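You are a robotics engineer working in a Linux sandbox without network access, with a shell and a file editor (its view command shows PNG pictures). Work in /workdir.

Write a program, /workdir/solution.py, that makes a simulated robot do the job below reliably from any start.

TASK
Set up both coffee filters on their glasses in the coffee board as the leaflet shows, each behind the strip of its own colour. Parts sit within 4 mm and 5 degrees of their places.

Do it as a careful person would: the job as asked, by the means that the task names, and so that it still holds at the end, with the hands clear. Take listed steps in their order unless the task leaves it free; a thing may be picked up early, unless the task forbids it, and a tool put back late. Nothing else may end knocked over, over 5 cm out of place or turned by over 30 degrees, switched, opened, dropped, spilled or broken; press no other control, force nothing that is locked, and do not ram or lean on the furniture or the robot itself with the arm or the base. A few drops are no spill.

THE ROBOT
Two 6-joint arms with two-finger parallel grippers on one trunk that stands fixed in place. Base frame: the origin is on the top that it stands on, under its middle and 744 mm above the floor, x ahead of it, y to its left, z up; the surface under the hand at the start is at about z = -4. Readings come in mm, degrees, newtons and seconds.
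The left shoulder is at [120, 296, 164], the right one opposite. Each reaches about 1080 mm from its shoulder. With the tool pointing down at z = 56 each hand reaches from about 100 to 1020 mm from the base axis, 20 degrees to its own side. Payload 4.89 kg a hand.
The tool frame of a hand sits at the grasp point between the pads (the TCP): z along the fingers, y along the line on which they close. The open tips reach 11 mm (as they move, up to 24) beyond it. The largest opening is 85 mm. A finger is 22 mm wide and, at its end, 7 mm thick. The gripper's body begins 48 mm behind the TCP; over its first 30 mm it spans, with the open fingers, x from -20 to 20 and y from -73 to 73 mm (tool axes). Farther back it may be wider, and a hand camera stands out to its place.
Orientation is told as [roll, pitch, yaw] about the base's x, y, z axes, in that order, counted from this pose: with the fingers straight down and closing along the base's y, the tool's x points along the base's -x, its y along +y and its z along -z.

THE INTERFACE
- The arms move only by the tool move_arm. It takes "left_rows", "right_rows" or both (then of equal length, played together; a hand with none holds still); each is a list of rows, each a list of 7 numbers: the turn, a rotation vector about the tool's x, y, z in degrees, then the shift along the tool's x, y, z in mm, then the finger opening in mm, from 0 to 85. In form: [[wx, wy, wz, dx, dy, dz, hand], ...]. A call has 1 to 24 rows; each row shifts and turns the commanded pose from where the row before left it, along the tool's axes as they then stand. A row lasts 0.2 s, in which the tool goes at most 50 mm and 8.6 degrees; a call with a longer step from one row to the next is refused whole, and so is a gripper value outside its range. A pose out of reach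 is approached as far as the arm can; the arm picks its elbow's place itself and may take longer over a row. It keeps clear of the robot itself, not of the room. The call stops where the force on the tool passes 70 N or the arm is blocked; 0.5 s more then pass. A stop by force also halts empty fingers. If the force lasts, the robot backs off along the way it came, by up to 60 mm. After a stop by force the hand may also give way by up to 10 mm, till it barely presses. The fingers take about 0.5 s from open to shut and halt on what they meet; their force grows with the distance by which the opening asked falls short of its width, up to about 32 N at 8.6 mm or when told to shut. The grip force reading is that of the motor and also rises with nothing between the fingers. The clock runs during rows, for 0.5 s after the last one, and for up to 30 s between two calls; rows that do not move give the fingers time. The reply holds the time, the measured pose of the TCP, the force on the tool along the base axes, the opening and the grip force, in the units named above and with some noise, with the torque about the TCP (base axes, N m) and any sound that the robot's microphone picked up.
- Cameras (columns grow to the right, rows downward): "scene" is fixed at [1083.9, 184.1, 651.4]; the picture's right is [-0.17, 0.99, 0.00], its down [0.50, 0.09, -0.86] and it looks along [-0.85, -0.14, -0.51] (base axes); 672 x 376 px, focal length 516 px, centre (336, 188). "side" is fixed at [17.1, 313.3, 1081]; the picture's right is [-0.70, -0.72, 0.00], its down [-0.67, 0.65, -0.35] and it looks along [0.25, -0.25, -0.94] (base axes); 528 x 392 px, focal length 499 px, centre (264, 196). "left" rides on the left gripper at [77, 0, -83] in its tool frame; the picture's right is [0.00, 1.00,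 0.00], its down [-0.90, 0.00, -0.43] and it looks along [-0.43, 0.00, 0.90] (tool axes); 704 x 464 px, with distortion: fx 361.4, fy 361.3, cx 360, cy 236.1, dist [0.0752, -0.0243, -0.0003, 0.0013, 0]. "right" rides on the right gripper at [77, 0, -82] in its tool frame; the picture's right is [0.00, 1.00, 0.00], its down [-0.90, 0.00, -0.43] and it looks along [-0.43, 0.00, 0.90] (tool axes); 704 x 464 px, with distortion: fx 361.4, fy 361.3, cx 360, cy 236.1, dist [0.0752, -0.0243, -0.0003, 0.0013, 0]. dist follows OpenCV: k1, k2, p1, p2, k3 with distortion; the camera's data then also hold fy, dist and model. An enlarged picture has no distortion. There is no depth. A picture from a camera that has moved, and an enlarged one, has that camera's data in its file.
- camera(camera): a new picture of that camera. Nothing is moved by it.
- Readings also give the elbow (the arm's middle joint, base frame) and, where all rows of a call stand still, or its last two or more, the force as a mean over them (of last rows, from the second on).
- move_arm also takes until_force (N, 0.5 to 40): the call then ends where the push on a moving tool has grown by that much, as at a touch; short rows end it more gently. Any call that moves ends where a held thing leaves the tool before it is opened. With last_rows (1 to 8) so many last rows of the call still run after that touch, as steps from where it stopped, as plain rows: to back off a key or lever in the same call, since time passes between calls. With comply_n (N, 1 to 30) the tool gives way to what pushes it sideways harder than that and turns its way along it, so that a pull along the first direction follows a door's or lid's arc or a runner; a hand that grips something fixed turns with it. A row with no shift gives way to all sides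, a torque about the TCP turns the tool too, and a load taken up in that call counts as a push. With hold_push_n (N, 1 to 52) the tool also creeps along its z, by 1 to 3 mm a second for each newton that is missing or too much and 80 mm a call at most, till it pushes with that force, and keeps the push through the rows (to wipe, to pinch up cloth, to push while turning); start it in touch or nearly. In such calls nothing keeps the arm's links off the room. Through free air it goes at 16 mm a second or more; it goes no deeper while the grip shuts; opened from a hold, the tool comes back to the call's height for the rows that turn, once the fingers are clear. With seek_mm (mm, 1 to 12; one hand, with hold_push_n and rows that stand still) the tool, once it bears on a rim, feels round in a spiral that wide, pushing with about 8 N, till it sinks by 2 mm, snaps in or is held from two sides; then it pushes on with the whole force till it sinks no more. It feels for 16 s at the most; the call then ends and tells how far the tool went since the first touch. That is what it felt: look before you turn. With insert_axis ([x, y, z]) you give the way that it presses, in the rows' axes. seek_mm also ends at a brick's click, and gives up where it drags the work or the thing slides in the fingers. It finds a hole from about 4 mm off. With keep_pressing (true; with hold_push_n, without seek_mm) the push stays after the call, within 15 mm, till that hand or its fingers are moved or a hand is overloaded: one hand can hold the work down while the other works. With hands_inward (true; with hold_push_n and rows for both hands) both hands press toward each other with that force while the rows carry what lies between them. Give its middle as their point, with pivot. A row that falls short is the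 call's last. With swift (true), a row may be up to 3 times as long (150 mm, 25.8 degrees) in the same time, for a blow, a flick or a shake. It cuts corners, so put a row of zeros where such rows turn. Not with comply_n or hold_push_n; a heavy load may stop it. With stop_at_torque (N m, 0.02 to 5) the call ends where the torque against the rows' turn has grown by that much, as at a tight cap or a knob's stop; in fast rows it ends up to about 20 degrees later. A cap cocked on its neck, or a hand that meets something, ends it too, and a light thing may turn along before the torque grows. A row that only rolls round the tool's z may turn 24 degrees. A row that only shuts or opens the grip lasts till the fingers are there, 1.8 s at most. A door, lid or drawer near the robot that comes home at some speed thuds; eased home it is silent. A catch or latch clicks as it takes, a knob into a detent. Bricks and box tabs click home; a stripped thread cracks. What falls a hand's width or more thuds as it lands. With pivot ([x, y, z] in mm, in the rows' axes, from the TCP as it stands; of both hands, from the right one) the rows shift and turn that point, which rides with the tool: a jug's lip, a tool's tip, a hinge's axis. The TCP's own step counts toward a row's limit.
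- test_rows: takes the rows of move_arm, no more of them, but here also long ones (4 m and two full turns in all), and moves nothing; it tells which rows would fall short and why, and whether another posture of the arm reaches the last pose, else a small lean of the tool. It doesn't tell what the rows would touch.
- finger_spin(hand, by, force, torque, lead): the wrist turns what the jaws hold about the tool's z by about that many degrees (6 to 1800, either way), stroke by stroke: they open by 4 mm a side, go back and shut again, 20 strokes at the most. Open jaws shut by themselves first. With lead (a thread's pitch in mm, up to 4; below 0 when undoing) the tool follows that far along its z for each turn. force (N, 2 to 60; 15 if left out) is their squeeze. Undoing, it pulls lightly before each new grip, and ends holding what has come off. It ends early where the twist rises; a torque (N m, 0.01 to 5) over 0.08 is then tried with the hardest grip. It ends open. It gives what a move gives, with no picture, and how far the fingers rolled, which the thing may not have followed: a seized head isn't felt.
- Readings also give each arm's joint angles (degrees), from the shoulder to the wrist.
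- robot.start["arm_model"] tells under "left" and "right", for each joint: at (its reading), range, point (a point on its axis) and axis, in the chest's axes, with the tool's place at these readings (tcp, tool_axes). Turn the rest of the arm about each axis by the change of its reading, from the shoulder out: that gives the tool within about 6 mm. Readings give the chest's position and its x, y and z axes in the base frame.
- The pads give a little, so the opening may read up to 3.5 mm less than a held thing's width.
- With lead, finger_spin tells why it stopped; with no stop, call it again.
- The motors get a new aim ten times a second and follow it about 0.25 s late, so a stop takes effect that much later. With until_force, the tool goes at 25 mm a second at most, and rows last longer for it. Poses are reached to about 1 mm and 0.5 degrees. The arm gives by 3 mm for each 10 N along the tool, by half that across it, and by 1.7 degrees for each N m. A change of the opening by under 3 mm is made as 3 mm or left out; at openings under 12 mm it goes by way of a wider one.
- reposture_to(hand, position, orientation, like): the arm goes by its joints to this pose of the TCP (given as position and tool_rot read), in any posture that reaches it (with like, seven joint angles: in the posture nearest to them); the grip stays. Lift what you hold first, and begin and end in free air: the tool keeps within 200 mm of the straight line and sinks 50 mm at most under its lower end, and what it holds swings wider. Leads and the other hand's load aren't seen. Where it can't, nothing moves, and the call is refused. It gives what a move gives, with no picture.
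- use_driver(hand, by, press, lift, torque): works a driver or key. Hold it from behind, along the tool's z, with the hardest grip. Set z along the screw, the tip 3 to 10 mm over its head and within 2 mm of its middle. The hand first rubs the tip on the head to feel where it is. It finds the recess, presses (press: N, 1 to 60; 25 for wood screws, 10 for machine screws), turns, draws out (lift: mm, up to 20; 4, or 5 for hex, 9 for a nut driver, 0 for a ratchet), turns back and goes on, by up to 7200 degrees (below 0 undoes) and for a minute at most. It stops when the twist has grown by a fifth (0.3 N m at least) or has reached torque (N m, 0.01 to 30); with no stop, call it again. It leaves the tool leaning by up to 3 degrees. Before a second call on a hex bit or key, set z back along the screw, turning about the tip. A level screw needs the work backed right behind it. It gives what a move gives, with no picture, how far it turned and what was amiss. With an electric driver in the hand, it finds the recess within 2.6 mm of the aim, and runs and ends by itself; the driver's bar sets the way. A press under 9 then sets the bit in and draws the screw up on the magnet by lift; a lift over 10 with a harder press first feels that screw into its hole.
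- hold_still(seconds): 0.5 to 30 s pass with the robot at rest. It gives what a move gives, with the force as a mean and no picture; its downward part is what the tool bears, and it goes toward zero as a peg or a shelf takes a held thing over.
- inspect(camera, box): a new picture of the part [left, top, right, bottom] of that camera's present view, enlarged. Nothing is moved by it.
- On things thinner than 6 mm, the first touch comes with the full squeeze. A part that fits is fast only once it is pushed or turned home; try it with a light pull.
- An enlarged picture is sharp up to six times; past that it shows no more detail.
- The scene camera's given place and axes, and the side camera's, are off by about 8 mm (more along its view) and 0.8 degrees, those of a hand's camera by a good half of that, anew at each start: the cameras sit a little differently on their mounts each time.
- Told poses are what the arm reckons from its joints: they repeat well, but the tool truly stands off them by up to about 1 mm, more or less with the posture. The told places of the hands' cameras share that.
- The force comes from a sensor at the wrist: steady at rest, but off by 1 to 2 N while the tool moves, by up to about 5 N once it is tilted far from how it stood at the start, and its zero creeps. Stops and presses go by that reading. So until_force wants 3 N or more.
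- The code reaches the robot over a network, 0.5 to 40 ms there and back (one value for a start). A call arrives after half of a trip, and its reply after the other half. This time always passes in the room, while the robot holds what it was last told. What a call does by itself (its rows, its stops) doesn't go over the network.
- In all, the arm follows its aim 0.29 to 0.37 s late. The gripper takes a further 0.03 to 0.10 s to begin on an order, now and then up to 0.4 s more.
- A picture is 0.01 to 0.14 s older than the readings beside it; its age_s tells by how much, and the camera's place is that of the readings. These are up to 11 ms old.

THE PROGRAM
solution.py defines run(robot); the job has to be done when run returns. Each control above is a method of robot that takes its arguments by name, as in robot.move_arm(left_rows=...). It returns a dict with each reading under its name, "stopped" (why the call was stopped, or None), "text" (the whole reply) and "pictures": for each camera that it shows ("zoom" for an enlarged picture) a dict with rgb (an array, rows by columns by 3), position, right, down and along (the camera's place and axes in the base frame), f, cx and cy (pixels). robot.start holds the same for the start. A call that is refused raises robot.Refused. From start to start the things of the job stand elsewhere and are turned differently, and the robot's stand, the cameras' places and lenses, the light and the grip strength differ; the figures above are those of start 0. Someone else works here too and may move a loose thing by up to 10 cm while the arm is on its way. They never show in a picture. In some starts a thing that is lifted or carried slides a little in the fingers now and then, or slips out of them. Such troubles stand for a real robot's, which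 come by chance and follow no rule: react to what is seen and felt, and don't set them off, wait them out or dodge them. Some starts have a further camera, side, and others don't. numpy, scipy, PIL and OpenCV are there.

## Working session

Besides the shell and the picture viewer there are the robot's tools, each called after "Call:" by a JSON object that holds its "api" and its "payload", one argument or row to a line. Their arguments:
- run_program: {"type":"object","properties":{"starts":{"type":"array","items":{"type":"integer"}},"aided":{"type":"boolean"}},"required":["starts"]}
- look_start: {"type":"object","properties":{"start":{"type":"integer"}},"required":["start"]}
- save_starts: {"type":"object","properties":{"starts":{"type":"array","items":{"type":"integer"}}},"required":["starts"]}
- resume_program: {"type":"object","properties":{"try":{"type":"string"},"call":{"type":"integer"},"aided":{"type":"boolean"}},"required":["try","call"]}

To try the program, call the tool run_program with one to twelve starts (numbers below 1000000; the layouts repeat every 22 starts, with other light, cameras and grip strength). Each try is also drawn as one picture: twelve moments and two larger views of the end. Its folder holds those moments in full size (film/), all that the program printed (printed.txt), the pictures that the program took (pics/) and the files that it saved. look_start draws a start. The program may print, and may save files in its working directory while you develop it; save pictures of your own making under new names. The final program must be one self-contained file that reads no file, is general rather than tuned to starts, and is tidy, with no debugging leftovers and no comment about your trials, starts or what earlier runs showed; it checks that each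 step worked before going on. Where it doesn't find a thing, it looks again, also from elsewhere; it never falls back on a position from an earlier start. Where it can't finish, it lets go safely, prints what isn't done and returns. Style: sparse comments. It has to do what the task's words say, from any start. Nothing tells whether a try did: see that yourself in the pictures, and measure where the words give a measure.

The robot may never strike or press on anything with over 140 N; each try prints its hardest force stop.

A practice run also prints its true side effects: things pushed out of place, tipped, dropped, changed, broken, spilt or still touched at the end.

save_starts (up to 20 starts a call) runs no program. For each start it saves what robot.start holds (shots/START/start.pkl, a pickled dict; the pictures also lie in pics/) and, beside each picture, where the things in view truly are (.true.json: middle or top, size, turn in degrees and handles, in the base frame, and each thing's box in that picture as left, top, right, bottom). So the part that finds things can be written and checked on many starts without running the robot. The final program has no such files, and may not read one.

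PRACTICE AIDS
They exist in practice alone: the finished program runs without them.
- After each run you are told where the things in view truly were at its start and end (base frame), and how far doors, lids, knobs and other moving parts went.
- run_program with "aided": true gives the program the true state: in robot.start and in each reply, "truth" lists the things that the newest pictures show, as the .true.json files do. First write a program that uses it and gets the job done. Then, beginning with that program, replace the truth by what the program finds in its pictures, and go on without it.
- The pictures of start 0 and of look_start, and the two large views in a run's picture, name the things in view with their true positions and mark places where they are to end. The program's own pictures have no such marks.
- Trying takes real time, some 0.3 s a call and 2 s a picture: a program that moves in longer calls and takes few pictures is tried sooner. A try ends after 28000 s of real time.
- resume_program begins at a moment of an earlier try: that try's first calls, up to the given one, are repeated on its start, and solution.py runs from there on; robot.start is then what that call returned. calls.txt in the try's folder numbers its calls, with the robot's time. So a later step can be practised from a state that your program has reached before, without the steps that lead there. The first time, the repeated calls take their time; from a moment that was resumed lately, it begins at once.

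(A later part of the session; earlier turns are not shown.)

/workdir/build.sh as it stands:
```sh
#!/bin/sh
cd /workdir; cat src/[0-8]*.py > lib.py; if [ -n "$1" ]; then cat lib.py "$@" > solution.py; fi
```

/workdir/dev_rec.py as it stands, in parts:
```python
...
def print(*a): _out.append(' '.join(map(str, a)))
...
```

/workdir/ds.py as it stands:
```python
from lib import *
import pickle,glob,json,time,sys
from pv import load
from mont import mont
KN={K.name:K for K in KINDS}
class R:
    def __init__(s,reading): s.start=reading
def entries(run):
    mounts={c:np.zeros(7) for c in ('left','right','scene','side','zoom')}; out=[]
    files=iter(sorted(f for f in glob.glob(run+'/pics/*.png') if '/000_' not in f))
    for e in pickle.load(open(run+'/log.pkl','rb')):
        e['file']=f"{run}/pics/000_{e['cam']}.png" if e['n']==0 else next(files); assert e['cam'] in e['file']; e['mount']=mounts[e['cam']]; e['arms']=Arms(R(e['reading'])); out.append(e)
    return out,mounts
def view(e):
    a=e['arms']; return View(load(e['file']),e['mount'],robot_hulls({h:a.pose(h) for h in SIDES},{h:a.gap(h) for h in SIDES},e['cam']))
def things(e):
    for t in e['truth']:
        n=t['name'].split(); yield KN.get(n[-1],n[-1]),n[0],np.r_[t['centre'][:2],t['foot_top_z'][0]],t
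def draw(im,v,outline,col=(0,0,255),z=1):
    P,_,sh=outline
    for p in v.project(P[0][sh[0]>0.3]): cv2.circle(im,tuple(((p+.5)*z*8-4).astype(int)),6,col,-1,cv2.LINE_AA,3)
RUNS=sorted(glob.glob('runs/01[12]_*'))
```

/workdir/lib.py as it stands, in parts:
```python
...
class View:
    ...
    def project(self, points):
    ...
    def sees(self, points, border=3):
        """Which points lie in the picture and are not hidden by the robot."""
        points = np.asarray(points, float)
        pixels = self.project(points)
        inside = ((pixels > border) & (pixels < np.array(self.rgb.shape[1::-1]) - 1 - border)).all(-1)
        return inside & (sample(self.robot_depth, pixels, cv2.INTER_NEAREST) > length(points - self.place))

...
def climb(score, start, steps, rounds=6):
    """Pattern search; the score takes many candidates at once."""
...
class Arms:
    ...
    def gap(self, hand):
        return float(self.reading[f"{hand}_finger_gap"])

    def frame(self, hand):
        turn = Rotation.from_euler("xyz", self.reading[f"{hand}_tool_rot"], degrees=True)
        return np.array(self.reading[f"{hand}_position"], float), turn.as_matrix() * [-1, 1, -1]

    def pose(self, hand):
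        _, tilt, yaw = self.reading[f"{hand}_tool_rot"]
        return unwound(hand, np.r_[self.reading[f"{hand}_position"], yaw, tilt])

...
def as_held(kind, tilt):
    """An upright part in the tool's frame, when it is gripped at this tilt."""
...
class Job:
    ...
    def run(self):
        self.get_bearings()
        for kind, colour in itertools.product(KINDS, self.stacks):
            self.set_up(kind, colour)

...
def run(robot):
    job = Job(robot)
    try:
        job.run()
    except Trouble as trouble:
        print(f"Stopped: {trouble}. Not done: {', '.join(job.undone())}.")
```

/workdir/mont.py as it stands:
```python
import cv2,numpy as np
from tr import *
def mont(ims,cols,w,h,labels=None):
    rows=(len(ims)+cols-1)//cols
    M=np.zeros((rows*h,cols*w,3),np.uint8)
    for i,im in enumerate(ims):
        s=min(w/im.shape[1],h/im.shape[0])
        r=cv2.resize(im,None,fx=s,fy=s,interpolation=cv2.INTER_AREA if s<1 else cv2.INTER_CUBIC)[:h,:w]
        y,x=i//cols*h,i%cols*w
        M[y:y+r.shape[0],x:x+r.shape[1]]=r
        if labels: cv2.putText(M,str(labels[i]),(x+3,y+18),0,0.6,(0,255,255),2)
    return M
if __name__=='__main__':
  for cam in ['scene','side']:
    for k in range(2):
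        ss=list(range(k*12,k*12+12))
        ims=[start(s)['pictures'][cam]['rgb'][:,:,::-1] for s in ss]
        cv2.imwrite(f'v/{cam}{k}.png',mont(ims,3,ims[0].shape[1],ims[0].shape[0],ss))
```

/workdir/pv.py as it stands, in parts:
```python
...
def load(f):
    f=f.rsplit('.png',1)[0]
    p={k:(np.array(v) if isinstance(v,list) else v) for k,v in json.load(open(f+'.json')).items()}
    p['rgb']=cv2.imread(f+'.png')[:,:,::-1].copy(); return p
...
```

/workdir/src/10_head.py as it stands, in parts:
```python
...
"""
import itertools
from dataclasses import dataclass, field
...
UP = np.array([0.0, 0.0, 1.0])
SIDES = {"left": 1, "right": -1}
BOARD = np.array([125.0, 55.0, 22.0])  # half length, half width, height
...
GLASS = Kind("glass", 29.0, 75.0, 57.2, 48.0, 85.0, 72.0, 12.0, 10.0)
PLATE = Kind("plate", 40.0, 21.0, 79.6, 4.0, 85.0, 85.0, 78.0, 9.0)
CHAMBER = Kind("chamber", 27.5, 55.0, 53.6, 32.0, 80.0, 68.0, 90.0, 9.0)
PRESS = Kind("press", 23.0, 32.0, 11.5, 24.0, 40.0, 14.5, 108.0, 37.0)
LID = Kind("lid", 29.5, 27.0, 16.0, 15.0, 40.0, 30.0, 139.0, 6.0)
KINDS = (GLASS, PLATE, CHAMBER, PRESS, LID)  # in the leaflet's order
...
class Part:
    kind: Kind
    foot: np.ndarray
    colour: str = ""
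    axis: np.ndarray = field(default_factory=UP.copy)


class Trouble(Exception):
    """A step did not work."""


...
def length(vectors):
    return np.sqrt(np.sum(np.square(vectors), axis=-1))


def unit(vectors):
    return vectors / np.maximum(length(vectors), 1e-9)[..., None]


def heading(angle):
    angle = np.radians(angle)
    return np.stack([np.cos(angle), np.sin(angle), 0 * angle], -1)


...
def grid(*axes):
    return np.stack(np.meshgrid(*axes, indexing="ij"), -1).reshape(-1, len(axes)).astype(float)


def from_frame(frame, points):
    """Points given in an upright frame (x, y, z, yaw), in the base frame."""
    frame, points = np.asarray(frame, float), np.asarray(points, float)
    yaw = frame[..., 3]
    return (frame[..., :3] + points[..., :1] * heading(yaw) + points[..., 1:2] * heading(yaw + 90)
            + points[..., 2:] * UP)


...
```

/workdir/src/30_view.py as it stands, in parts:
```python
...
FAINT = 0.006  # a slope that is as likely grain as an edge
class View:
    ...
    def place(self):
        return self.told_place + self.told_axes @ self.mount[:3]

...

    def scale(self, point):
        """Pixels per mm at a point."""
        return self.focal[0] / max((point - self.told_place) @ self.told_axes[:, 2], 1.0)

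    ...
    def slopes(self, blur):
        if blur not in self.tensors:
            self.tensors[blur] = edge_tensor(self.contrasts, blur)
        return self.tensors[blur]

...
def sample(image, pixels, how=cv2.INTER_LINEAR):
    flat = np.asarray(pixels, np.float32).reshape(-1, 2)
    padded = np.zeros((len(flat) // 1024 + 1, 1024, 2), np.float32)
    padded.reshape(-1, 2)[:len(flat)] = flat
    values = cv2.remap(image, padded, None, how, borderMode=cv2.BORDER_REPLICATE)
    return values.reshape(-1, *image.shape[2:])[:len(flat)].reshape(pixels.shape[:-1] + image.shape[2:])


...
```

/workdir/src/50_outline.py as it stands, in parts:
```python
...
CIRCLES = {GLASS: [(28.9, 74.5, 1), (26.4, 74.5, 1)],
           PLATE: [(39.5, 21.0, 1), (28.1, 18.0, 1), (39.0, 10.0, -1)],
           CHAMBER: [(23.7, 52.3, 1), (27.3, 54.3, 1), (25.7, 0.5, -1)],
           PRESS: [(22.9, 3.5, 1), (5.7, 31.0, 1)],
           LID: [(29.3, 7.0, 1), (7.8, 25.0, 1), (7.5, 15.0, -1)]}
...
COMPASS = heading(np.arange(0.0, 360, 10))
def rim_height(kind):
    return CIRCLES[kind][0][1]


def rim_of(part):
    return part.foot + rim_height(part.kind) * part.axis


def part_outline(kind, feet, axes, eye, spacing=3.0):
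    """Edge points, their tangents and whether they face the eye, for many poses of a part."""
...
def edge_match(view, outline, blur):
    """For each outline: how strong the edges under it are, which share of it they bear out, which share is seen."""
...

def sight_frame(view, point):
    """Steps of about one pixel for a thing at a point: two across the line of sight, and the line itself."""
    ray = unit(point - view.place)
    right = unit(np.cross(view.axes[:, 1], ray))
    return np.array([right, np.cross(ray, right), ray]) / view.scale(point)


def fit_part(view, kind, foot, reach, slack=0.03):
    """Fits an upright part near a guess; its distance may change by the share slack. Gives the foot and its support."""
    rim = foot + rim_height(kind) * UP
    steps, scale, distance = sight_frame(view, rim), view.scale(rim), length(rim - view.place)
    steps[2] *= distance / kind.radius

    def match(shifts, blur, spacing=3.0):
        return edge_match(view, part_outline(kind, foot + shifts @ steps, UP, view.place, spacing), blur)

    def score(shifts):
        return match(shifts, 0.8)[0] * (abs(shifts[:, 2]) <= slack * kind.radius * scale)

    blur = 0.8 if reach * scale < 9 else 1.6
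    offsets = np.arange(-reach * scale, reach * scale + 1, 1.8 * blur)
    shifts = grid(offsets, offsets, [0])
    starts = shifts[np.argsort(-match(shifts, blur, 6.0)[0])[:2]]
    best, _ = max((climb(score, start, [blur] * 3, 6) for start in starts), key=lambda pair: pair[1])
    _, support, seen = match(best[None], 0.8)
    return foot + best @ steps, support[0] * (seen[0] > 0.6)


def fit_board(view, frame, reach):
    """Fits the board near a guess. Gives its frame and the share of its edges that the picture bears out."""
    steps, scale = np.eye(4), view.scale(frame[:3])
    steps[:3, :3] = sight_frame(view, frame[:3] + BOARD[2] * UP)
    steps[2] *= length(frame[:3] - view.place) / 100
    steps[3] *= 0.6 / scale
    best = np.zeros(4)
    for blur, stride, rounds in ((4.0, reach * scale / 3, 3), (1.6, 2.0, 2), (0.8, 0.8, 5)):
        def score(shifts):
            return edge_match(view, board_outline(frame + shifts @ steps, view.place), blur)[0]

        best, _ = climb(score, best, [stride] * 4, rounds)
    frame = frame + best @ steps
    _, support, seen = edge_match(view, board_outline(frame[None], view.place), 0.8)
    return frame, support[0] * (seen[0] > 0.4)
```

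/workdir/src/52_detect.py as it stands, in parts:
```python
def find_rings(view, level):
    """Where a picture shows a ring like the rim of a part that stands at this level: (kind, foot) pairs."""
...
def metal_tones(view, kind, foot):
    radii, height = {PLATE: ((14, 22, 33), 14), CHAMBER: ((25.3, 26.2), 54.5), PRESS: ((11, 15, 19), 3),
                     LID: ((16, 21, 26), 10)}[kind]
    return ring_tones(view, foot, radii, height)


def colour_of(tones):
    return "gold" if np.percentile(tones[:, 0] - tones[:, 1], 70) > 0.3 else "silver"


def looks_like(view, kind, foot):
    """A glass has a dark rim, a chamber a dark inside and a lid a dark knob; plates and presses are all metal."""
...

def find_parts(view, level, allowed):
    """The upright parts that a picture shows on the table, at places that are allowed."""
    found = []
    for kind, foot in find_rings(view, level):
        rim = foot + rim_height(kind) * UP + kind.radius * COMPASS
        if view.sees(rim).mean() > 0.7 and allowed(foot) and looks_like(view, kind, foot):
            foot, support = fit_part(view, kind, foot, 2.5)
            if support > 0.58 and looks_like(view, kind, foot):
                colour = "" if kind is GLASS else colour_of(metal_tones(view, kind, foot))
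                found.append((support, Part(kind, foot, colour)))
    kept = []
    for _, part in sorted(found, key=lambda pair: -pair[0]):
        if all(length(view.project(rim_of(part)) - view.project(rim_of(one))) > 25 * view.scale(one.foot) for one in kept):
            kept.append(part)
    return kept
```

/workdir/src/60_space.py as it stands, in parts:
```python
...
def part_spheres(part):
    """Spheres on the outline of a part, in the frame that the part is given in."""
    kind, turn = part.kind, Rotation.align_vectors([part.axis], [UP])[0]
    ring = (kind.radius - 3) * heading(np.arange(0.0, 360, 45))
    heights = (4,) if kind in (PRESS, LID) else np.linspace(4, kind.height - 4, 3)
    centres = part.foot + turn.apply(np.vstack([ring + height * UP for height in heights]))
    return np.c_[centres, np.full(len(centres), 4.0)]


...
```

```bash
cd /workdir && export OMP_NUM_THREADS=1; python - <<'E'
s=open('src/50_outline.py').read()
a=s.index('def fit_part'); b=s.index('def fit_board')
s=s[:a]+'''def fit_outline(view, kind, posed, guesses, blur, tries=2):
    """Fits a part's outline. posed turns shifts of about a pixel each into feet and axes.
    Gives the part and the share of its outline that the picture bears out."""
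    def match(shifts, blur=0.8, spacing=3.0):
        return edge_match(view, part_outline(kind, *posed(shifts), view.place, spacing), blur)

    def refined(start):
        if blur > 2:
            start, _ = climb(lambda shifts: match(shifts, blur, 6.0)[0], start, [blur] * len(start), 2)
        return climb(lambda shifts: match(shifts)[0], start, [min(blur, 1.6)] * len(start), 6)

    rough = np.concatenate([match(some, blur, 6.0)[0] for some in np.array_split(guesses, len(guesses) // 2000 + 1)])
    best, _ = max(map(refined, guesses[np.argsort(-rough)[:tries]]), key=lambda pair: pair[1])
    _, support, seen = match(best[None])
    feet, axes = np.broadcast_arrays(*posed(best[None]))
    return Part(kind, feet[0], axis=axes[0]), support[0]


def fit_part(view, kind, foot, reach):
    """Fits an upright part within reach of a guess."""
    rim = foot + rim_height(kind) * UP
    steps, scale = sight_frame(view, rim, kind.radius), view.scale(rim)
    limits = np.array([reach + 2, reach + 2, 0.04 * kind.radius]) * scale
    blur = 0.8 if reach * scale < 9 else 1.6
    offsets = spaced(reach * scale, 1.8 * blur)
    return fit_outline(view, kind, lambda shifts: (foot + np.clip(shifts, -limits, limits) @ steps, UP),
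                       grid(offsets, offsets, [0]), blur)


def fit_held(view, part, closing, far):
    """Fits a part that can slide between the pads and turn about the line on which they close."""
    kind, rim = part.kind, rim_of(part)
    steps, scale = sight_frame(view, rim, kind.radius), view.scale(rim)
    turn = 1.4 / (kind.radius * scale)

    def posed(shifts):
        axes = Rotation.from_rotvec(shifts[:, 3:] * turn * closing).apply(part.axis)
        return rim + shifts[:, :3] @ steps - rim_height(kind) * axes, axes

    if far:
        guesses = grid([0], spaced(16 * scale, 4), spaced(16, 4), spaced(0.9 / turn, 4))
        return fit_outline(view, kind, posed, guesses, 2.4, 4)
    return fit_outline(view, kind, posed, grid(spaced(3, 1.5), spaced(4.5, 1.5), [0], [0]), 0.8, 1)


'''+s[b:]
a=s.index('def sight_frame'); b=s.index('def fit_outline')
s=s[:a]+'''def sight_frame(view, point, radius):
    """Steps that move a thing's outline by about a pixel: two across the line of sight and one along it."""
    ray = point - view.place
    right = unit(np.cross(view.axes[:, 1], ray))
    return np.array([right, np.cross(unit(ray), right), ray / radius]) / view.scale(point)


'''+s[b:]
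s=s.replace('''sight_frame(view, frame[:3] + BOARD[2] * UP)
    steps[2] *= length(frame[:3] - view.place) / 100
''','''sight_frame(view, frame[:3] + BOARD[2] * UP, 100.0)
''')
open('src/50_outline.py','w').write(s)
s=open('src/10_head.py').read()
s=s.replace('''def from_frame''','''def spaced(reach, step):
    return np.arange(-round(reach / step), round(reach / step) + 1) * step


def from_frame''')
open('src/10_head.py','w').write(s)
s=open('src/52_detect.py').read()
a=s.index('def find_parts')
s=s[:a]+'''def in_view(view, part):
    """The share of an upright part's rim that a picture takes in."""
    return view.sees(rim_of(part) + part.kind.radius * COMPASS).mean() * (unit(view.place - rim_of(part))[2] > 0.35)


def find_parts(view, level, allowed):
    """The parts that a picture shows standing at this level, at places that are allowed."""
    found = []
    for kind, foot in find_rings(view, level):
        if in_view(view, Part(kind, foot)) > 0.55 and allowed(foot) and looks_like(view, kind, foot):
            part, support = fit_part(view, kind, foot, 2.5)
            if support > 0.55 and looks_like(view, kind, part.foot):
                part.colour = "" if kind is GLASS else colour_of(metal_tones(view, kind, part.foot))
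                found.append((support, part, view.project(rim_of(part))))
    return [part for support, part, pixel in found
            if not any(more > support and length(there - pixel) < 25 * view.scale(part.foot) for more, _, there in found)]
'''
open('src/52_detect.py','w').write(s)
E
./build.sh; cat > h1.py <<'E'
from ds import *
from multiprocessing import Pool
np.set_printoptions(suppress=True,precision=1,linewidth=170)
def work(run):
    E,M=entries(run); MM=pickle.load(open(run+'/mounts.pkl','rb')); out=[]
    for h in SIDES: M[h][:]=MM[h]
    for e in E:
        if 'check_load' not in e['where']: continue
        k=KN[e['tag'].split()[1]]; v=view(e); place,axes=e['arms'].frame(e['cam'])
        if 'pick' in e['where']: load=as_held(k,round(e['arms'].pose(e['cam'])[4]/10)*10)
        p=Part(k,place+axes@load.foot,axis=axes@load.axis); r=[]
        for far in (0,1):
            t0=time.time(); q,sup=fit_held(v,p,axes[:,1],far)
            r.append(np.r_[(q.foot-p.foot)@axes,np.degrees(np.arcsin(np.cross(p.axis,q.axis)@axes[:,1])),sup*10,time.time()-t0])
        out.append((run[9:],k.name,'pick' in e['where'],r))
    return out
if __name__=='__main__':
    with Pool(2) as p: O=sum(p.map(work,RUNS,1),[])
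    for k in KINDS:
        A=np.array([o[3] for o in O if o[1]==k.name]); print(k.name,'med',np.median(A[:,0],0),'mad',1.5*np.median(abs(A[:,0]-np.median(A[:,0],0)),0),'pair',1.5*np.median(abs(A[0::2,0]-A[1::2,0]),0),np.max(abs(A[0::2,0]-A[1::2,0]),0))
    for o in O:
        if abs(o[3][0]-o[3][1])[:4].max()>1.5 or abs(o[3][0][3])>3: print(o[:3],o[3][0][:5],o[3][1])
E
time python h1.py
```

```text
glass med [-0.5 -0.1  0.2 -0.7  7.3  0. ] mad [1.1 0.2 0.6 0.4 0.4 0. ] pair [0.6 0.3 0.2 0.4 0.5 0. ] [2.7 0.6 1.1 1.4 1.2 0. ]
plate med [-0.6  0.1  1.2 -1.2  7.2  0.1] mad [1.  0.3 1.1 1.1 1.  0. ] pair [1.  0.4 1.6 0.7 0.9 0. ] [2.7 0.9 2.8 3.5 1.9 0. ]
chamber med [-0.5 -0.1 -0.4 -0.4  8.4  0.1] mad [1.  0.4 0.4 0.2 0.7 0. ] pair [0.4 0.3 0.2 0.2 0.7 0. ] [0.6 0.4 0.7 1.5 2.  0. ]
press med [ 0.3 -0.  -0.2 -0.2  7.6  0. ] mad [1.3 0.4 2.  2.1 0.7 0. ] pair [1.2 0.3 2.2 3.2 1.5 0. ] [2.  0.8 5.5 7.4 1.7 0. ]
lid med [-0.2 -0.1  0.6 -1.1  8.4  0. ] mad [0.9 0.2 1.2 0.5 0.9 0. ] pair [0.6 0.4 0.7 0.3 0.9 0. ] [0.7 0.5 1.2 0.6 1.2 0. ]
('start0', 'glass', True) [-2.3 -0.   0.9 -1.9  7.6] [-29.8  -0.3 -29.1 -30.4   6.5   0.3]
('start0', 'plate', True) [ 0.   0.2  1.2 -0.4  6. ] [-2.   0.   3.9  0.7  7.4  0.6]
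('start0', 'plate', False) [ 0.3  0.3  1.  -0.2  5.8] [-1.6  0.1  3.8  0.6  6.1  0.6]
('start0', 'press', True) [-0.8 -0.1  2.9  5.1  7.6] [-1.1 -0.1  4.6  6.4  7.8  0.1]
('start0', 'press', False) [-2.   0.1  8.4  0.6  6.6] [ -2.6  -0.1   2.2 -20.8   7.7   0.1]
('start0', 'press', False) [ 0.9 -0.5 -2.7 -1.7  7.5] [0.  0.  1.6 2.9 7.7 0.1]
('start0', 'lid', False) [-0.6  0.1  2.7 -0.7  8.7] [ 3.3 -0.3 21.9 -8.2  7.1  0.2]
('start13', 'plate', True) [-0.3  0.6  0.9 -1.2  7. ] [-1.1 -0.1  1.9  0.6  8.   0.6]
('start13', 'plate', True) [ 1.1 -0.2  1.4 -0.8  7.9] [-0.4 -0.2  3.9 -1.9  8.9  0.6]
('start13', 'plate', False) [-1.6 -0.1  3.3 -1.3  8. ] [-2.4  0.   4.4 -5.7  8.1  0.6]
('start13', 'press', True) [ 2.4  0.6 -0.   1.6  7.8] [2.5 0.6 2.3 6.7 8.  0.1]
('start13', 'press', False) [ 1.8 -0.5  1.3 -1.1  8.1] [ 0.3 -0.1  9.9  9.7  8.   0.1]
('start49', 'plate', True) [ 0.1  0.2 -1.9  0.8  2.1] [ 0.9  3.2 -1.4 28.5  5.4  0.6]
('start49', 'plate', False) [ 0.2  0.2 -2.1  0.7  2. ] [ 1.2  3.1 -1.8 28.5  5.   0.6]
('start50', 'glass', True) [-0.5 -0.  -0.2 -0.7  6.4] [-4.4 -0.2  1.1 -2.6  6.6  0.3]
('start50', 'glass', True) [ 1.  -0.3 -0.6 -0.1  6.8] [-43.2  -0.1 -43.6 -45.8   5.9   0.3]
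('start50', 'plate', False) [ 0.7  0.3  0.6 -0.2  7.2] [-1.5 -0.5  2.5 -1.2  7.9  0.6]
('start50', 'press', True) [ 0.4 -2.2 -0.5 -4.6  7.2] [ 0.4 -2.2 -0.5 -4.2  7.2  0.1]
('start50', 'press', False) [  0.3  -2.    0.6 -12.    7.5] [  0.8  -1.7  -0.1 -11.    7.2   0.1]
('start50', 'press', True) [-0.1  0.1 -1.5 -3.1  9.1] [-0.1  0.1 -1.5 -2.8  9.1  0.1]
('start52', 'glass', True) [-0.2  0.2  0.  -0.5  7.1] [-35.7   0.1 -31.4 -35.1   6.2   0.3]
('start52', 'plate', True) [-2.9 -0.2  3.1 -2.8  7.5] [-2.3  0.   2.2 -0.3  7.   0.6]
('start52', 'chamber', True) [-1.  -0.5 -0.6 -0.3  7.7] [-0.6 -0.6 -0.8  1.3  7.2  0.3]
('start52', 'press', False) [ 0.1 -0.5  2.1  1.2  7.4] [-0.5 -0.6  5.1  3.7  7.   0.1]
('start53', 'glass', True) [ 0.5  0.6  0.8 -0.3  6.4] [-2.3 -0.   2.1 -1.5  6.8  0.3]
('start55', 'press', True) [-2.5  0.7  2.5  1.1  7.4] [-3.7  0.9  1.7 -5.   7.8  0.1]
('start55', 'press', False) [-2.3  0.5  3.9 -5.1  6.9] [ -2.6   0.4   0.1 -13.3   7.4   0.1]
('start55', 'press', True) [-1.2  0.1  3.   4.   9.4] [-1.1  0.1  2.8  4.   9.4  0.1]
('start56', 'glass', True) [-1.3  0.3  0.2 -1.3  6.8] [-29.7   0.1 -29.5 -30.3   5.7   0.3]
('start56', 'press', True) [ 0.3  0.4 -2.   0.5  7.1] [-21.3   0.4   7.9  35.6   4.7   0.1]
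('start56', 'press', True) [ 0.6  0.  -0.4  1.7  9.3] [-0.2  0.   2.8  4.8  9.4  0.1]
('start56', 'press', False) [-0.3 -0.3  1.  -0.2  8.5] [-2.5 -0.2  3.5 -9.8  8.1  0.1]
('start62', 'glass', True) [ 0.4 -0.2 -0.5 -0.6  6.9] [-23.5  -0.2 -23.7 -24.2   6.2   0.3]
('start62', 'glass', False) [ 0.1 -0.2  0.2 -0.6  7. ] [-13.4  -0.2   4.1  -7.9   6.4   0.3]
('start62', 'plate', False) [-0.2 -0.4 -0.  -0.3  7.1] [-3.6 -0.2  3.4 -3.2  8.   0.6]
('start62', 'press', True) [ 0.  -0.  -1.6  0.4  8.2] [-0.4 -0.1  2.5  5.4  8.4  0.1]
('start62', 'press', False) [ 1.4 -0.1 -1.8  1.   7. ] [-1.8  0.1  6.8  1.1  7.1  0.1]
('start62', 'press', True) [-0.6 -0.1 -0.2 -0.2  8.7] [-0.8 -0.1  3.2  6.9  8.9  0.1]
('start64', 'plate', True) [ 0.7 -0.8  0.8  3.3  6.8] [-1.6 -0.2 -0.2 -6.8  7.2  0.5]
('start64', 'plate', False) [-1.   0.1  2.2 -0.3  8.2] [ -2.    0.3  -0.4 -10.4   8.5   0.6]
('start64', 'press', True) [-1.1 -0.5 -0.3 -1.4  7.6] [-0.9 -0.5  2.   4.2  7.9  0.1]
('start64', 'lid', False) [ 0.3  0.1  0.1 -0.8  8.2] [2.1 0.2 1.7 8.5 7.9 0.2]
real	0m34.128s
user	1m0.869s
sys	0m4.672s
```

```bash
cd /workdir && export OMP_NUM_THREADS=1; python - <<'E'
s=open('src/50_outline.py').read()
a=s.index('def fit_held'); b=s.index('def fit_board')
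s=s[:a]+s[b:]
open('src/50_outline.py','w').write(s)
s=open('src/30_view.py').read()
s=s.replace('''    def scale(self''','''    def from_tool(self, place, axes):
        """The same picture in the tool's frame, in which the camera has this place and these axes."""
        view = copy.copy(self)
        view.robot_depth, view.table_tone = self.robot_depth, self.table_tone
        view.told_place, view.told_axes = place, axes
        return view

    def scale(self''')
open('src/30_view.py','w').write(s)
s=open('src/10_head.py').read()
s=s.replace("import itertools","import copy\nimport itertools")
s=s.replace('''    axis: np.ndarray = field(default_factory=UP.copy)
''','''    axis: np.ndarray = field(default_factory=UP.copy)

    def carry(self, points):
        """Points given for an upright part at the origin, as they lie on this one."""
        return self.foot + Rotation.align_vectors([self.axis], [UP])[0].apply(points)
''')
open('src/10_head.py','w').write(s)
s=open('src/60_space.py').read()
s=s.replace("kind, turn = part.kind, Rotation.align_vectors([part.axis], [UP])[0]","kind = part.kind").replace("part.foot + turn.apply(np.vstack","part.carry(np.vstack")
open('src/60_space.py','w').write(s)
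E
cat > src/54_imprint.py <<'E'


class Imprint:
    """How a part looks between the fingers, so that a slide can be measured later. All in the tool's frame."""

    SIEVES = {PLATE: (0, 17, 12.5), PRESS: (8, 21, 2.5)}  # radii from and to, height

    def __init__(self, view, part):
        bands = [(radius - 1.8, radius + 1, height) for radius, height, face in CIRCLES[part.kind] if face > 0]
        if part.kind in self.SIEVES:
            bands.append(self.SIEVES[part.kind])
        points = part.carry(np.vstack([radius * heading(np.arange(0, 360, 30 / radius)) + height * UP
                                       for low, high, height in bands for radius in np.arange(high, low, -0.35)]))
        points = points[view.sees(points)]
        weights = length(self.edges(view, points, 0.8)) ** 2
        self.points = np.random.default_rng(0).choice(points, 1200, p=weights / weights.sum())
        self.looks = {blur: self.edges(view, self.points, blur) for blur in (0.8, 2.4)}
        self.part, self.shift = part, np.zeros(4)

    @staticmethod
    def edges(view, points, blur):
        tensor = sample(view.slopes(blur), view.project(points))
        return tensor[..., 1:] / (tensor[..., :1] + 4 * FAINT ** 2) ** 0.85

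    def follow(self, view):
        """The part as it lies now, and how well that matches the picture."""
        kind, rim = self.part.kind, rim_of(self.part)
        steps, scale = sight_frame(view, rim, kind.radius), view.scale(rim)
        turn = np.array([0, 1.4 / (kind.radius * scale), 0])

        def moved(points, shifts):
            turns = Rotation.from_rotvec(-shifts[:, 3:] * turn).as_matrix()
            return (points - rim) @ turns + (rim + shifts[:, :3] @ steps)[:, None]

        def match(shifts, blur=0.8, count=None):
            before, now = self.looks[blur][seen][:count], self.edges(view, moved(self.points[seen][:count], shifts), blur)
            return np.sum(before * now, (1, 2)) / np.sqrt(np.sum(before ** 2) * np.sum(now ** 2, (1, 2)) + 1e-9)

        seen = view.sees(self.points)
        best, likeness = climb(match, self.shift, [1.5] * 4, 6)
        if likeness < 0.8:
            guesses = grid(self.shift[:1], spaced(18 * scale, 3), spaced(12, 4), spaced(0.9 / turn[1], 4))
            rough = np.concatenate([match(some, 2.4, 150) for some in np.array_split(guesses, 10)])
            found = [climb(match, guess, [2] * 4, 7) for guess in guesses[np.argsort(-rough)[:4]]]
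            best, likeness = max([(best, likeness + 0.03), *found], key=lambda pair: pair[1])
        self.shift = best
        foot, top = moved(self.part.carry([0 * UP, UP]), best[None])[0]
        return Part(kind, foot, self.part.colour, top - foot), likeness
E
./build.sh; cat > h1.py <<'E'
from ds import *
from multiprocessing import Pool
np.set_printoptions(suppress=True,precision=1,linewidth=170)
def work(run):
    E,M=entries(run); MM=pickle.load(open(run+'/mounts.pkl','rb')); out=[]; C={}
    for h in SIDES: M[h][:]=MM[h]
    for i,e in enumerate(E):
        h=e['cam']
        if e['n']==0 and h in SIDES:
            v=view(e); place,axes=e['arms'].frame(h); C[h]=(v.told_place-place)@axes,axes.T@v.told_axes
        if 'check_load' not in e['where']: continue
        k=KN[e['tag'].split()[1]]
        if 'pick' in e['where']:
            v=view(E[i-1]); axes=v.told_axes@C[h][1].T; place=v.told_place-axes@C[h][0]
            f=min((x[2] for x in things(E[i-1]) if x[0] is k),key=lambda f:length(f-place))
            q,sup0=fit_part(v,k,f,3); r=rim_of(q)-v.place; f=v.place+r*(f[2]+rim_height(k)-v.place[2])/r[2]-rim_height(k)*UP
            load=Part(k,(f-place)@axes,axis=UP@axes); I=Imprint(v.from_tool(*C[h]),load)
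        t0=time.time(); v=view(e); place,axes=e['arms'].frame(h); lag=length(place+axes@C[h][0]-v.told_place); q,sup=I.follow(v.from_tool(*C[h]))
        out.append((run[9:],k.name,'pick' in e['where'],np.r_[q.foot-load.foot*[1,0,1],np.degrees(np.arcsin(np.cross(load.axis,q.axis)[1])),sup*10,sup0*10,lag,time.time()-t0]))
    return out
if __name__=='__main__':
    with Pool(2) as p: O=sum(p.map(work,RUNS,1),[])
    for k in KINDS:
        A=np.array([o[3] for o in O if o[1]==k.name]); print(k.name,'med',np.median(A,0),'mad',1.5*np.median(abs(A-np.median(A,0)),0)[:5],'pair',1.5*np.median(abs(A[0::2]-A[1::2]),0)[:4],np.max(abs(A[0::2]-A[1::2]),0)[:4],'min',A.min(0)[4:6])
    for o in O:
        if abs(o[3][:3]).max()>1.3 or abs(o[3][3])>2.5: print(o[:3],o[3])
E
time python h1.py
```

```text
glass med [-0.4  0.   0.5 -0.2  8.7  7.4  0.3  0.1] mad [0.4 0.4 0.2 0.2 0.4] pair [0.5 0.1 0.2 0.3] [1.8 0.1 0.6 0.9] min [8.2 6.5]
plate med [-0.1 -0.1  0.3 -0.1  9.4  7.1  0.3  0.1] mad [0.2 0.3 0.2 0.3 0.4] pair [0.2 0.  0.2 0.2] [0.8 0.2 4.  1.8] min [6.7 6.4]
chamber med [-0.5 -0.1  0.7 -0.3  9.6  8.6  0.3  0.1] mad [0.7 0.2 0.3 0.4 0.1] pair [0.4 0.1 0.2 0.3] [0.6 0.1 0.3 0.4] min [9.  7.4]
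press med [-0.2 -0.1  0.3  0.   8.7  7.7  0.3  0.1] mad [0.3 0.2 0.5 0.3 0.7] pair [0.2 0.1 0.4 0.3] [0.5 0.1 2.  5.8] min [5.5 5.9]
lid med [-0.2  0.   0.4 -0.1  9.6  9.   0.3  0.1] mad [0.3 0.2 0.3 0.3 0.4] pair [0.6 0.1 0.7 0.4] [1.1 0.4 1.1 0.9] min [8.7 8.1]
('start0', 'chamber', False) [-1.5 -0.   1.2 -1.1  9.6  9.1  0.4  0.1]
('start13', 'press', False) [ 0.6 -0.1 -0.5  3.2  7.3  6.7  0.2  0.2]
('start49', 'plate', True) [11.6 -1.3  8.7 21.4  6.8  7.   0.4  0.5]
('start49', 'plate', False) [11.4 -1.2  9.  21.4  6.7  7.   0.3  0.5]
('start50', 'chamber', True) [-0.6 -1.7  0.7 -0.3  9.8  8.2  0.4  0.1]
('start50', 'chamber', False) [-0.6 -1.7  0.9 -0.2  9.1  8.2  0.6  0.1]
('start50', 'press', True) [ 0.  -1.6 -0.  -0.   8.7  6.4  0.4  0.1]
('start50', 'press', False) [-0.1 -1.5  0.1 -0.2  7.9  6.4  0.4  0.3]
('start50', 'press', False) [-0.7  0.1  1.4 -0.4  8.2  7.7  0.4  0.1]
('start50', 'lid', False) [-1.3  0.1  1.5 -1.   9.3  9.   0.4  0.1]
('start53', 'glass', False) [ 1.8  0.  -0.5  0.8  8.3  6.8  0.6  0.1]
('start56', 'glass', True) [-2.1  0.9  0.9 -1.2  8.9  6.9  0.5  0.1]
('start56', 'glass', False) [-1.9  1.   0.9 -1.   8.9  6.9  0.2  0.1]
('start56', 'press', False) [-0.3 -0.  -1.3 -5.8  5.5  5.9  0.6  0.2]
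('start62', 'plate', False) [-0.4 -1.1 -4.3 -1.1  8.9  7.2  0.3  0.1]
('start62', 'press', False) [-0.8 -0.2  1.9  0.6  8.4  8.3  0.4  0.1]
('start64', 'lid', False) [-1.1  0.   1.4 -0.6  9.3  9.1  0.3  0.1]
real	0m12.486s
user	0m20.328s
sys	0m3.182s
```

```bash
cd /workdir && export OMP_NUM_THREADS=1; cat > h2.py <<'E'
from ds import *
ims=[]
for run,tag in (('runs/011_start0','chamber'),('runs/012_start50','lid'),('runs/012_start53','glass')):
    E,M=entries(run); L=[e for e in E if 'check_load' in e['where'] and tag in e['tag']]
    for a,b in zip(L[::2],L[1::2]):
        A,B=[cv2.imread(e['file'],0) for e in (a,b)]
        g=[np.clip(6*np.hypot(*np.gradient(cv2.GaussianBlur(np.sqrt(x.astype(np.float32))*25,(0,0),.7))),0,255).astype(np.uint8) for x in (A,B)]
        ims.append(cv2.merge([g[0],g[0],g[1]])[170:,140:580])
        print([(load(e['file'])['f'],load(e['file']).get('age_s')) for e in (a,b)],[e['arms'].gap(e['cam']) for e in (a,b)])
cv2.imwrite('v/a.png',mont(ims,2,880,588)); print(json.load(open(a['file'][:-3]+'json')))
E
python h2.py
```

```text
[(361.4, 0.021), (361.4, 0.024)] [54.4, 54.4]
[(361.4, 0.025), (361.4, 0.027)] [54.1, 54.1]
[(361.4, 0.049), (361.4, 0.025)] [15.6, 15.6]
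[(361.4, 0.054), (361.4, 0.041)] [16.1, 16.1]
[(361.4, 0.036), (361.4, 0.013)] [57.3, 57.3]
[(361.4, 0.029), (361.4, 0.027)] [56.9, 56.9]
{'position': [308.0, -321.7, 205.8], 'right': [-0.8652, -0.5014, 0.001], 'down': [-0.452, 0.7809, 0.4312], 'along': [-0.217, 0.3727, -0.9023], 'f': 361.4, 'cx': 360.0, 'cy': 236.1, 'fy': 361.3, 'dist': [0.0752, -0.0243, -0.0003, 0.0013, 0], 'model': 'radial', 'age_s': 0.029}
```

View /workdir/v/a.png

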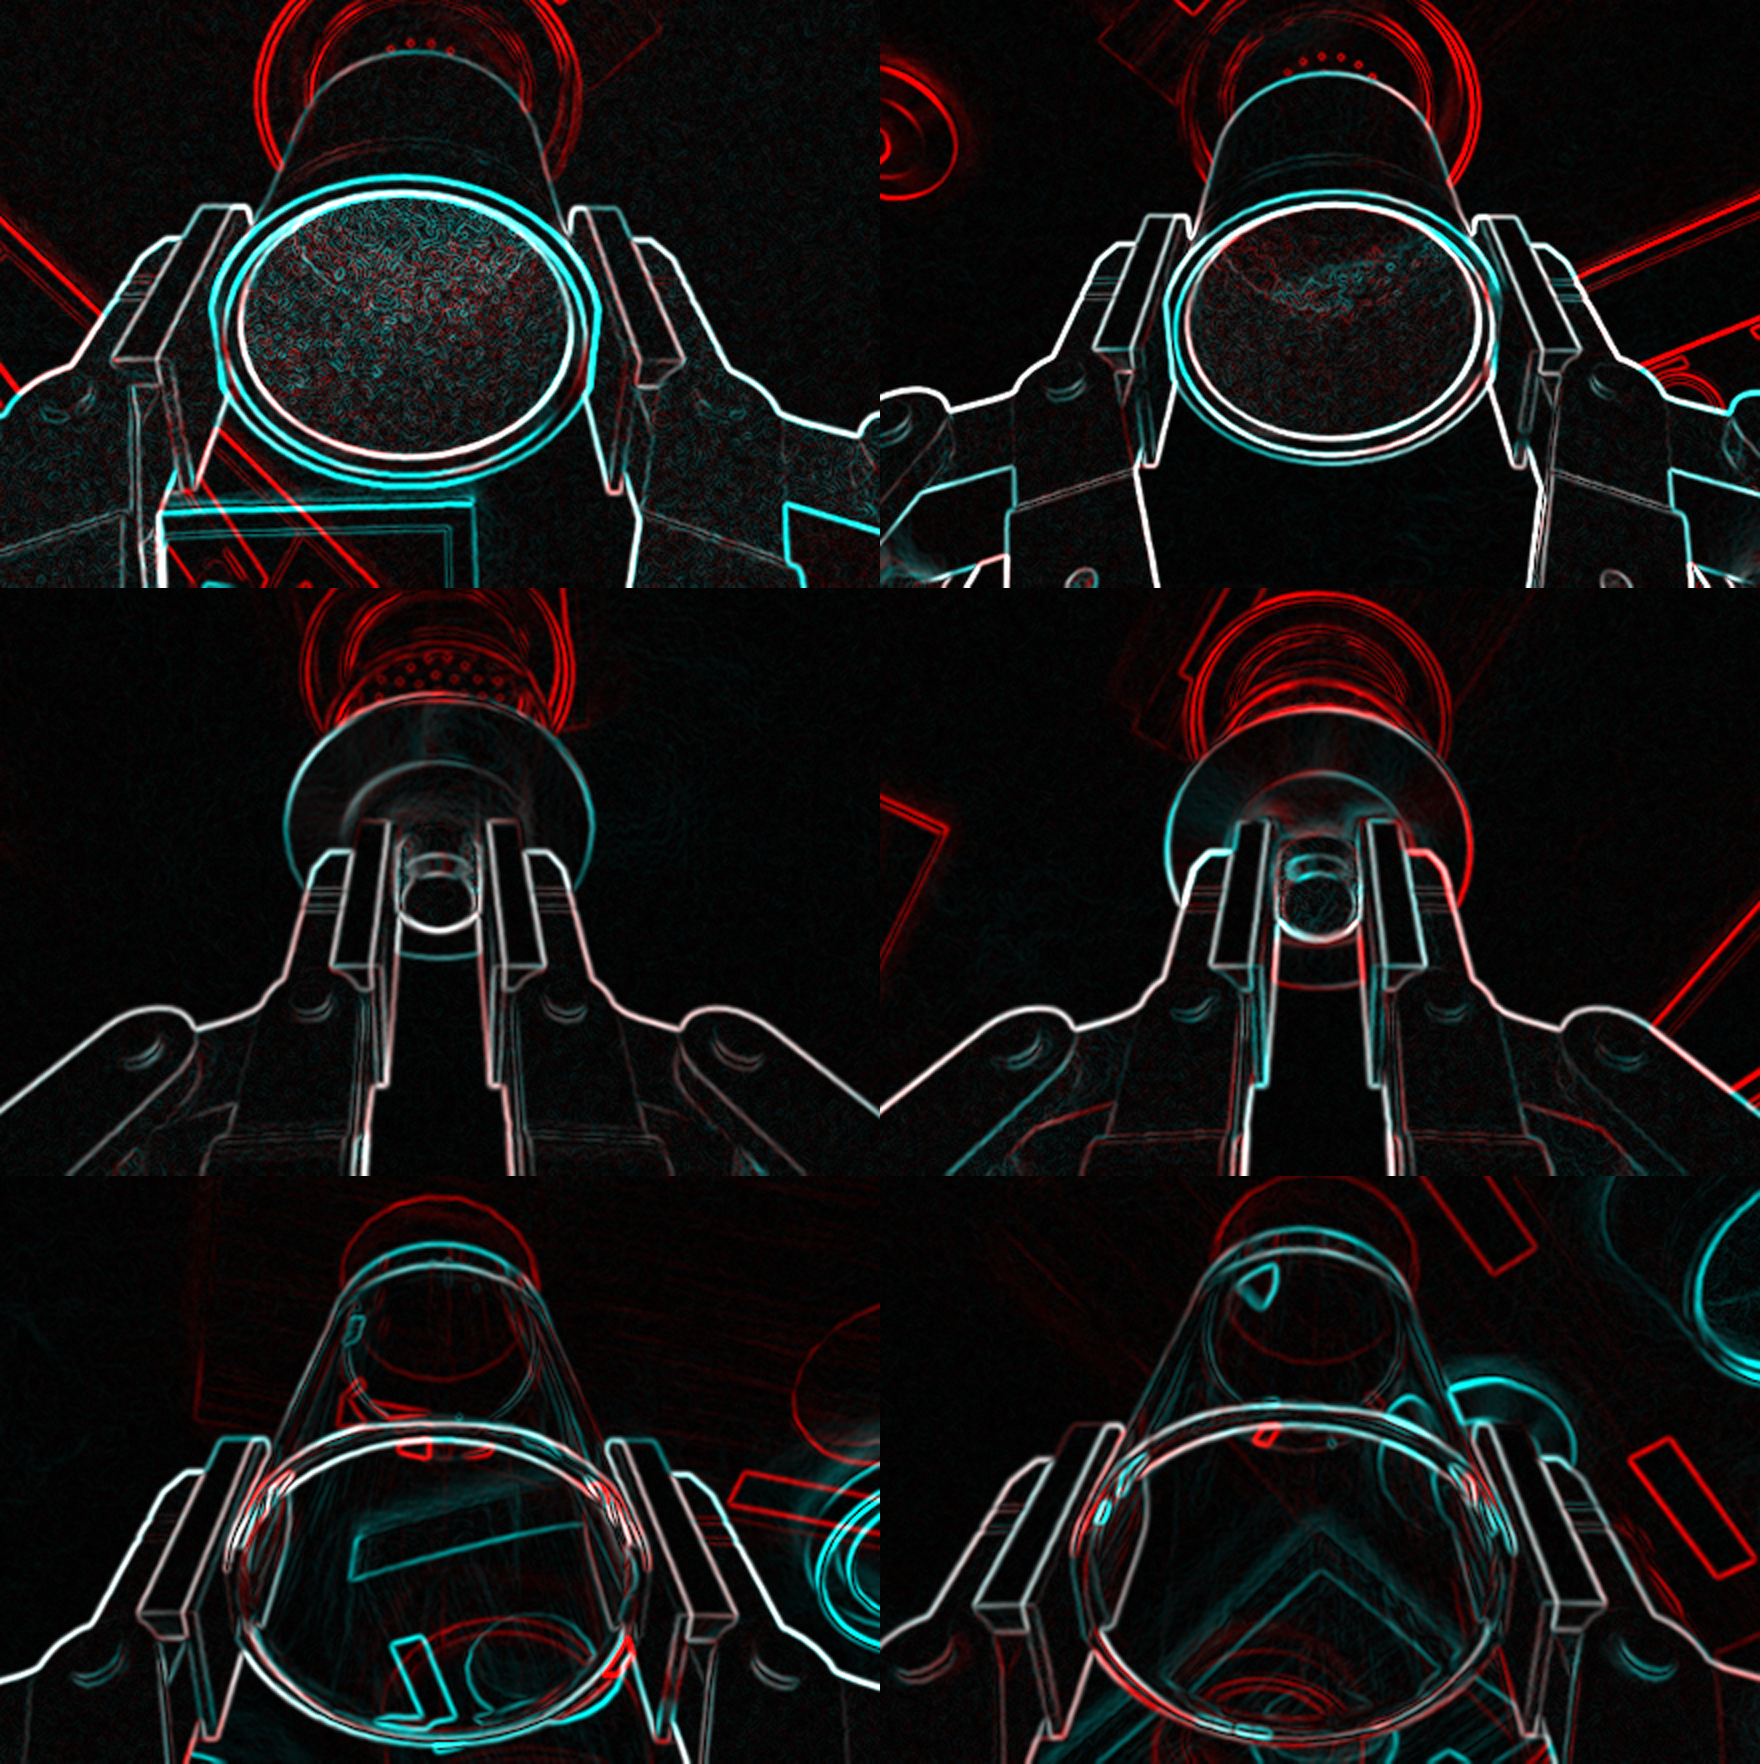

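```bash
cd /workdir && export OMP_NUM_THREADS=1; cat > src/54_imprint.py <<'E'


class Imprint:
    """How a part looks between the fingers, so that a slide can be measured later. All in the tool's frame."""

    # Besides the rims: sieves and lower edges (radii from and to, height, degrees to either side of the camera).
    BANDS = {GLASS: [(24.5, 26.5, 0, 55)], PLATE: [(0, 17, 12.5, 180)], CHAMBER: [(24.7, 26.7, 0.5, 55)],
             PRESS: [(8, 21, 2.5, 180)], LID: []}

    def __init__(self, view, part):
        bands = [(radius - 1.8, radius + 1, height, 180) for radius, height, face in CIRCLES[part.kind] if face > 0]
        points = np.vstack([radius * heading(spaced(span, 30 / radius)) + height * UP
                            for low, high, height, span in bands + self.BANDS[part.kind]
                            for radius in np.arange(high, low, -0.35)])
        across = unit(np.cross(part.axis, view.place - part.foot))
        points = part.foot + points @ [np.cross(across, part.axis), across, part.axis]
        weights = length(self.edges(view, points, 0.8)) ** 2 * view.sees(points) + 1e-9
        self.points = np.random.default_rng(0).choice(points, 1200, p=weights / weights.sum())
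        self.looks = {blur: self.edges(view, self.points, blur) for blur in (0.8, 2.4)}
        self.part, self.shift = part, np.zeros(4)

    @staticmethod
    def edges(view, points, blur):
        tensor = sample(view.slopes(blur), view.project(points))
        return tensor[..., 1:] / (tensor[..., :1] + 4 * FAINT ** 2) ** 0.85

    def follow(self, view):
        """The part as it lies now, and how well that matches the picture."""
        part, rim, seen = self.part, rim_of(self.part), view.sees(self.points)
        steps, scale = sight_frame(view, rim, part.kind.radius), view.scale(rim)
        steps[:2] = np.array([[0, 1, 0], 1.4 * np.cross([0, 1, 0], part.axis)]) / scale
        turn = 1.4 / (part.kind.radius * scale)

        def moved(points, shifts):
            turns = Rotation.from_rotvec(shifts[:, 3:] * [0, -turn, 0]).as_matrix()
            return (points - rim) @ turns + (rim + shifts[:, :3] @ steps)[:, None]

        def match(shifts, blur=0.8, count=None):
            before, now = self.looks[blur][seen][:count], self.edges(view, moved(self.points[seen][:count], shifts), blur)
            return np.sum(before * now, (1, 2)) / np.sqrt(np.sum(before ** 2) * np.sum(now ** 2, (1, 2)) + 1e-9)

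        # A greater change has to match clearly better to be believed.
        best, likeness = climb(match, self.shift, [2, 1, 0, 0], 5)
        for far in (False, True):
            guesses = best[None]
            if far and likeness < 0.8:
                guesses = grid([best[0], -part.foot[1] * scale], spaced(14 * scale, 3), spaced(12, 4), spaced(0.9 / turn, 4))
                rough = np.concatenate([match(some, 2.4, 150) for some in np.array_split(guesses, 20)])
                guesses = guesses[np.argsort(-rough)[:5]]
            for shift, better in (climb(match, guess, [2] * 4, 7) for guess in guesses):
                if better > likeness + 0.05:
                    best, likeness = shift, better
        self.shift = best
        foot, top = moved(np.array([part.foot, part.foot + part.axis]), best[None])[0]
        return Part(part.kind, foot, part.colour, top - foot), likeness
E
python - <<'E'
s=open('src/10_head.py').read()
a=s.index('\n    def carry'); b=s.index('\n\nclass Trouble')
s=s[:a]+s[b:]
open('src/10_head.py','w').write(s)
s=open('src/60_space.py').read()
s=s.replace("    kind = part.kind\n    ring","    kind, turn = part.kind, Rotation.align_vectors([part.axis], [UP])[0]\n    ring").replace("part.carry(np.vstack","part.foot + turn.apply(np.vstack")
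open('src/60_space.py','w').write(s)
E
./build.sh; time python h1.py
```

```text
glass med [0.3 0.1 0.  0.  8.6 7.4 0.3 0.2] mad [0.1 0.4 0.  0.  0.4] pair [0.1 0.  0.  0. ] [0.1 0.2 0.  0. ] min [7.9 6.5]
plate med [ 0.2 -0.   0.   0.   9.4  7.1  0.3  0.2] mad [0.2 0.3 0.  0.  0.4] pair [0.1 0.  0.  0. ] [0.4 0.3 4.4 0.9] min [6.2 6.4]
chamber med [ 0.3 -0.1 -0.  -0.   9.5  8.6  0.3  0.1] mad [0.2 0.2 0.  0.  0.1] pair [0. 0. 0. 0.] [0.2 0.1 0.  0. ] min [8.8 7.4]
press med [ 0.  -0.   0.   0.   8.5  7.7  0.3  0.1] mad [0.  0.2 0.  0.  0.8] pair [0. 0. 0. 0.] [0.1 0.1 0.  0. ] min [5.6 5.9]
lid med [ 0.   0.   0.  -0.   9.6  9.   0.3  0.1] mad [0.2 0.2 0.  0.  0.4] pair [0.2 0.1 0.  0. ] [0.4 0.3 0.1 0. ] min [8.6 8.1]
('start49', 'plate', True) [16.1  1.3 -2.5 29.3  6.6  7.   0.4  0.8]
('start49', 'plate', False) [16.   1.6 -2.5 29.3  6.2  7.   0.3  0.7]
('start50', 'chamber', True) [ 0.3 -1.7  0.  -0.   9.7  8.2  0.4  0.2]
('start50', 'chamber', False) [ 0.3 -1.7  0.  -0.   9.   8.2  0.6  0.2]
('start50', 'press', True) [ 0.  -1.6  0.   0.   8.8  6.4  0.4  0.1]
('start50', 'press', False) [-0.  -1.5  0.   0.   7.5  6.4  0.4  0.3]
('start62', 'plate', False) [-0.2 -1.1 -4.4 -0.9  9.   7.2  0.3  0.2]
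real	0m17.679s
user	0m31.144s
sys	0m2.831s
```

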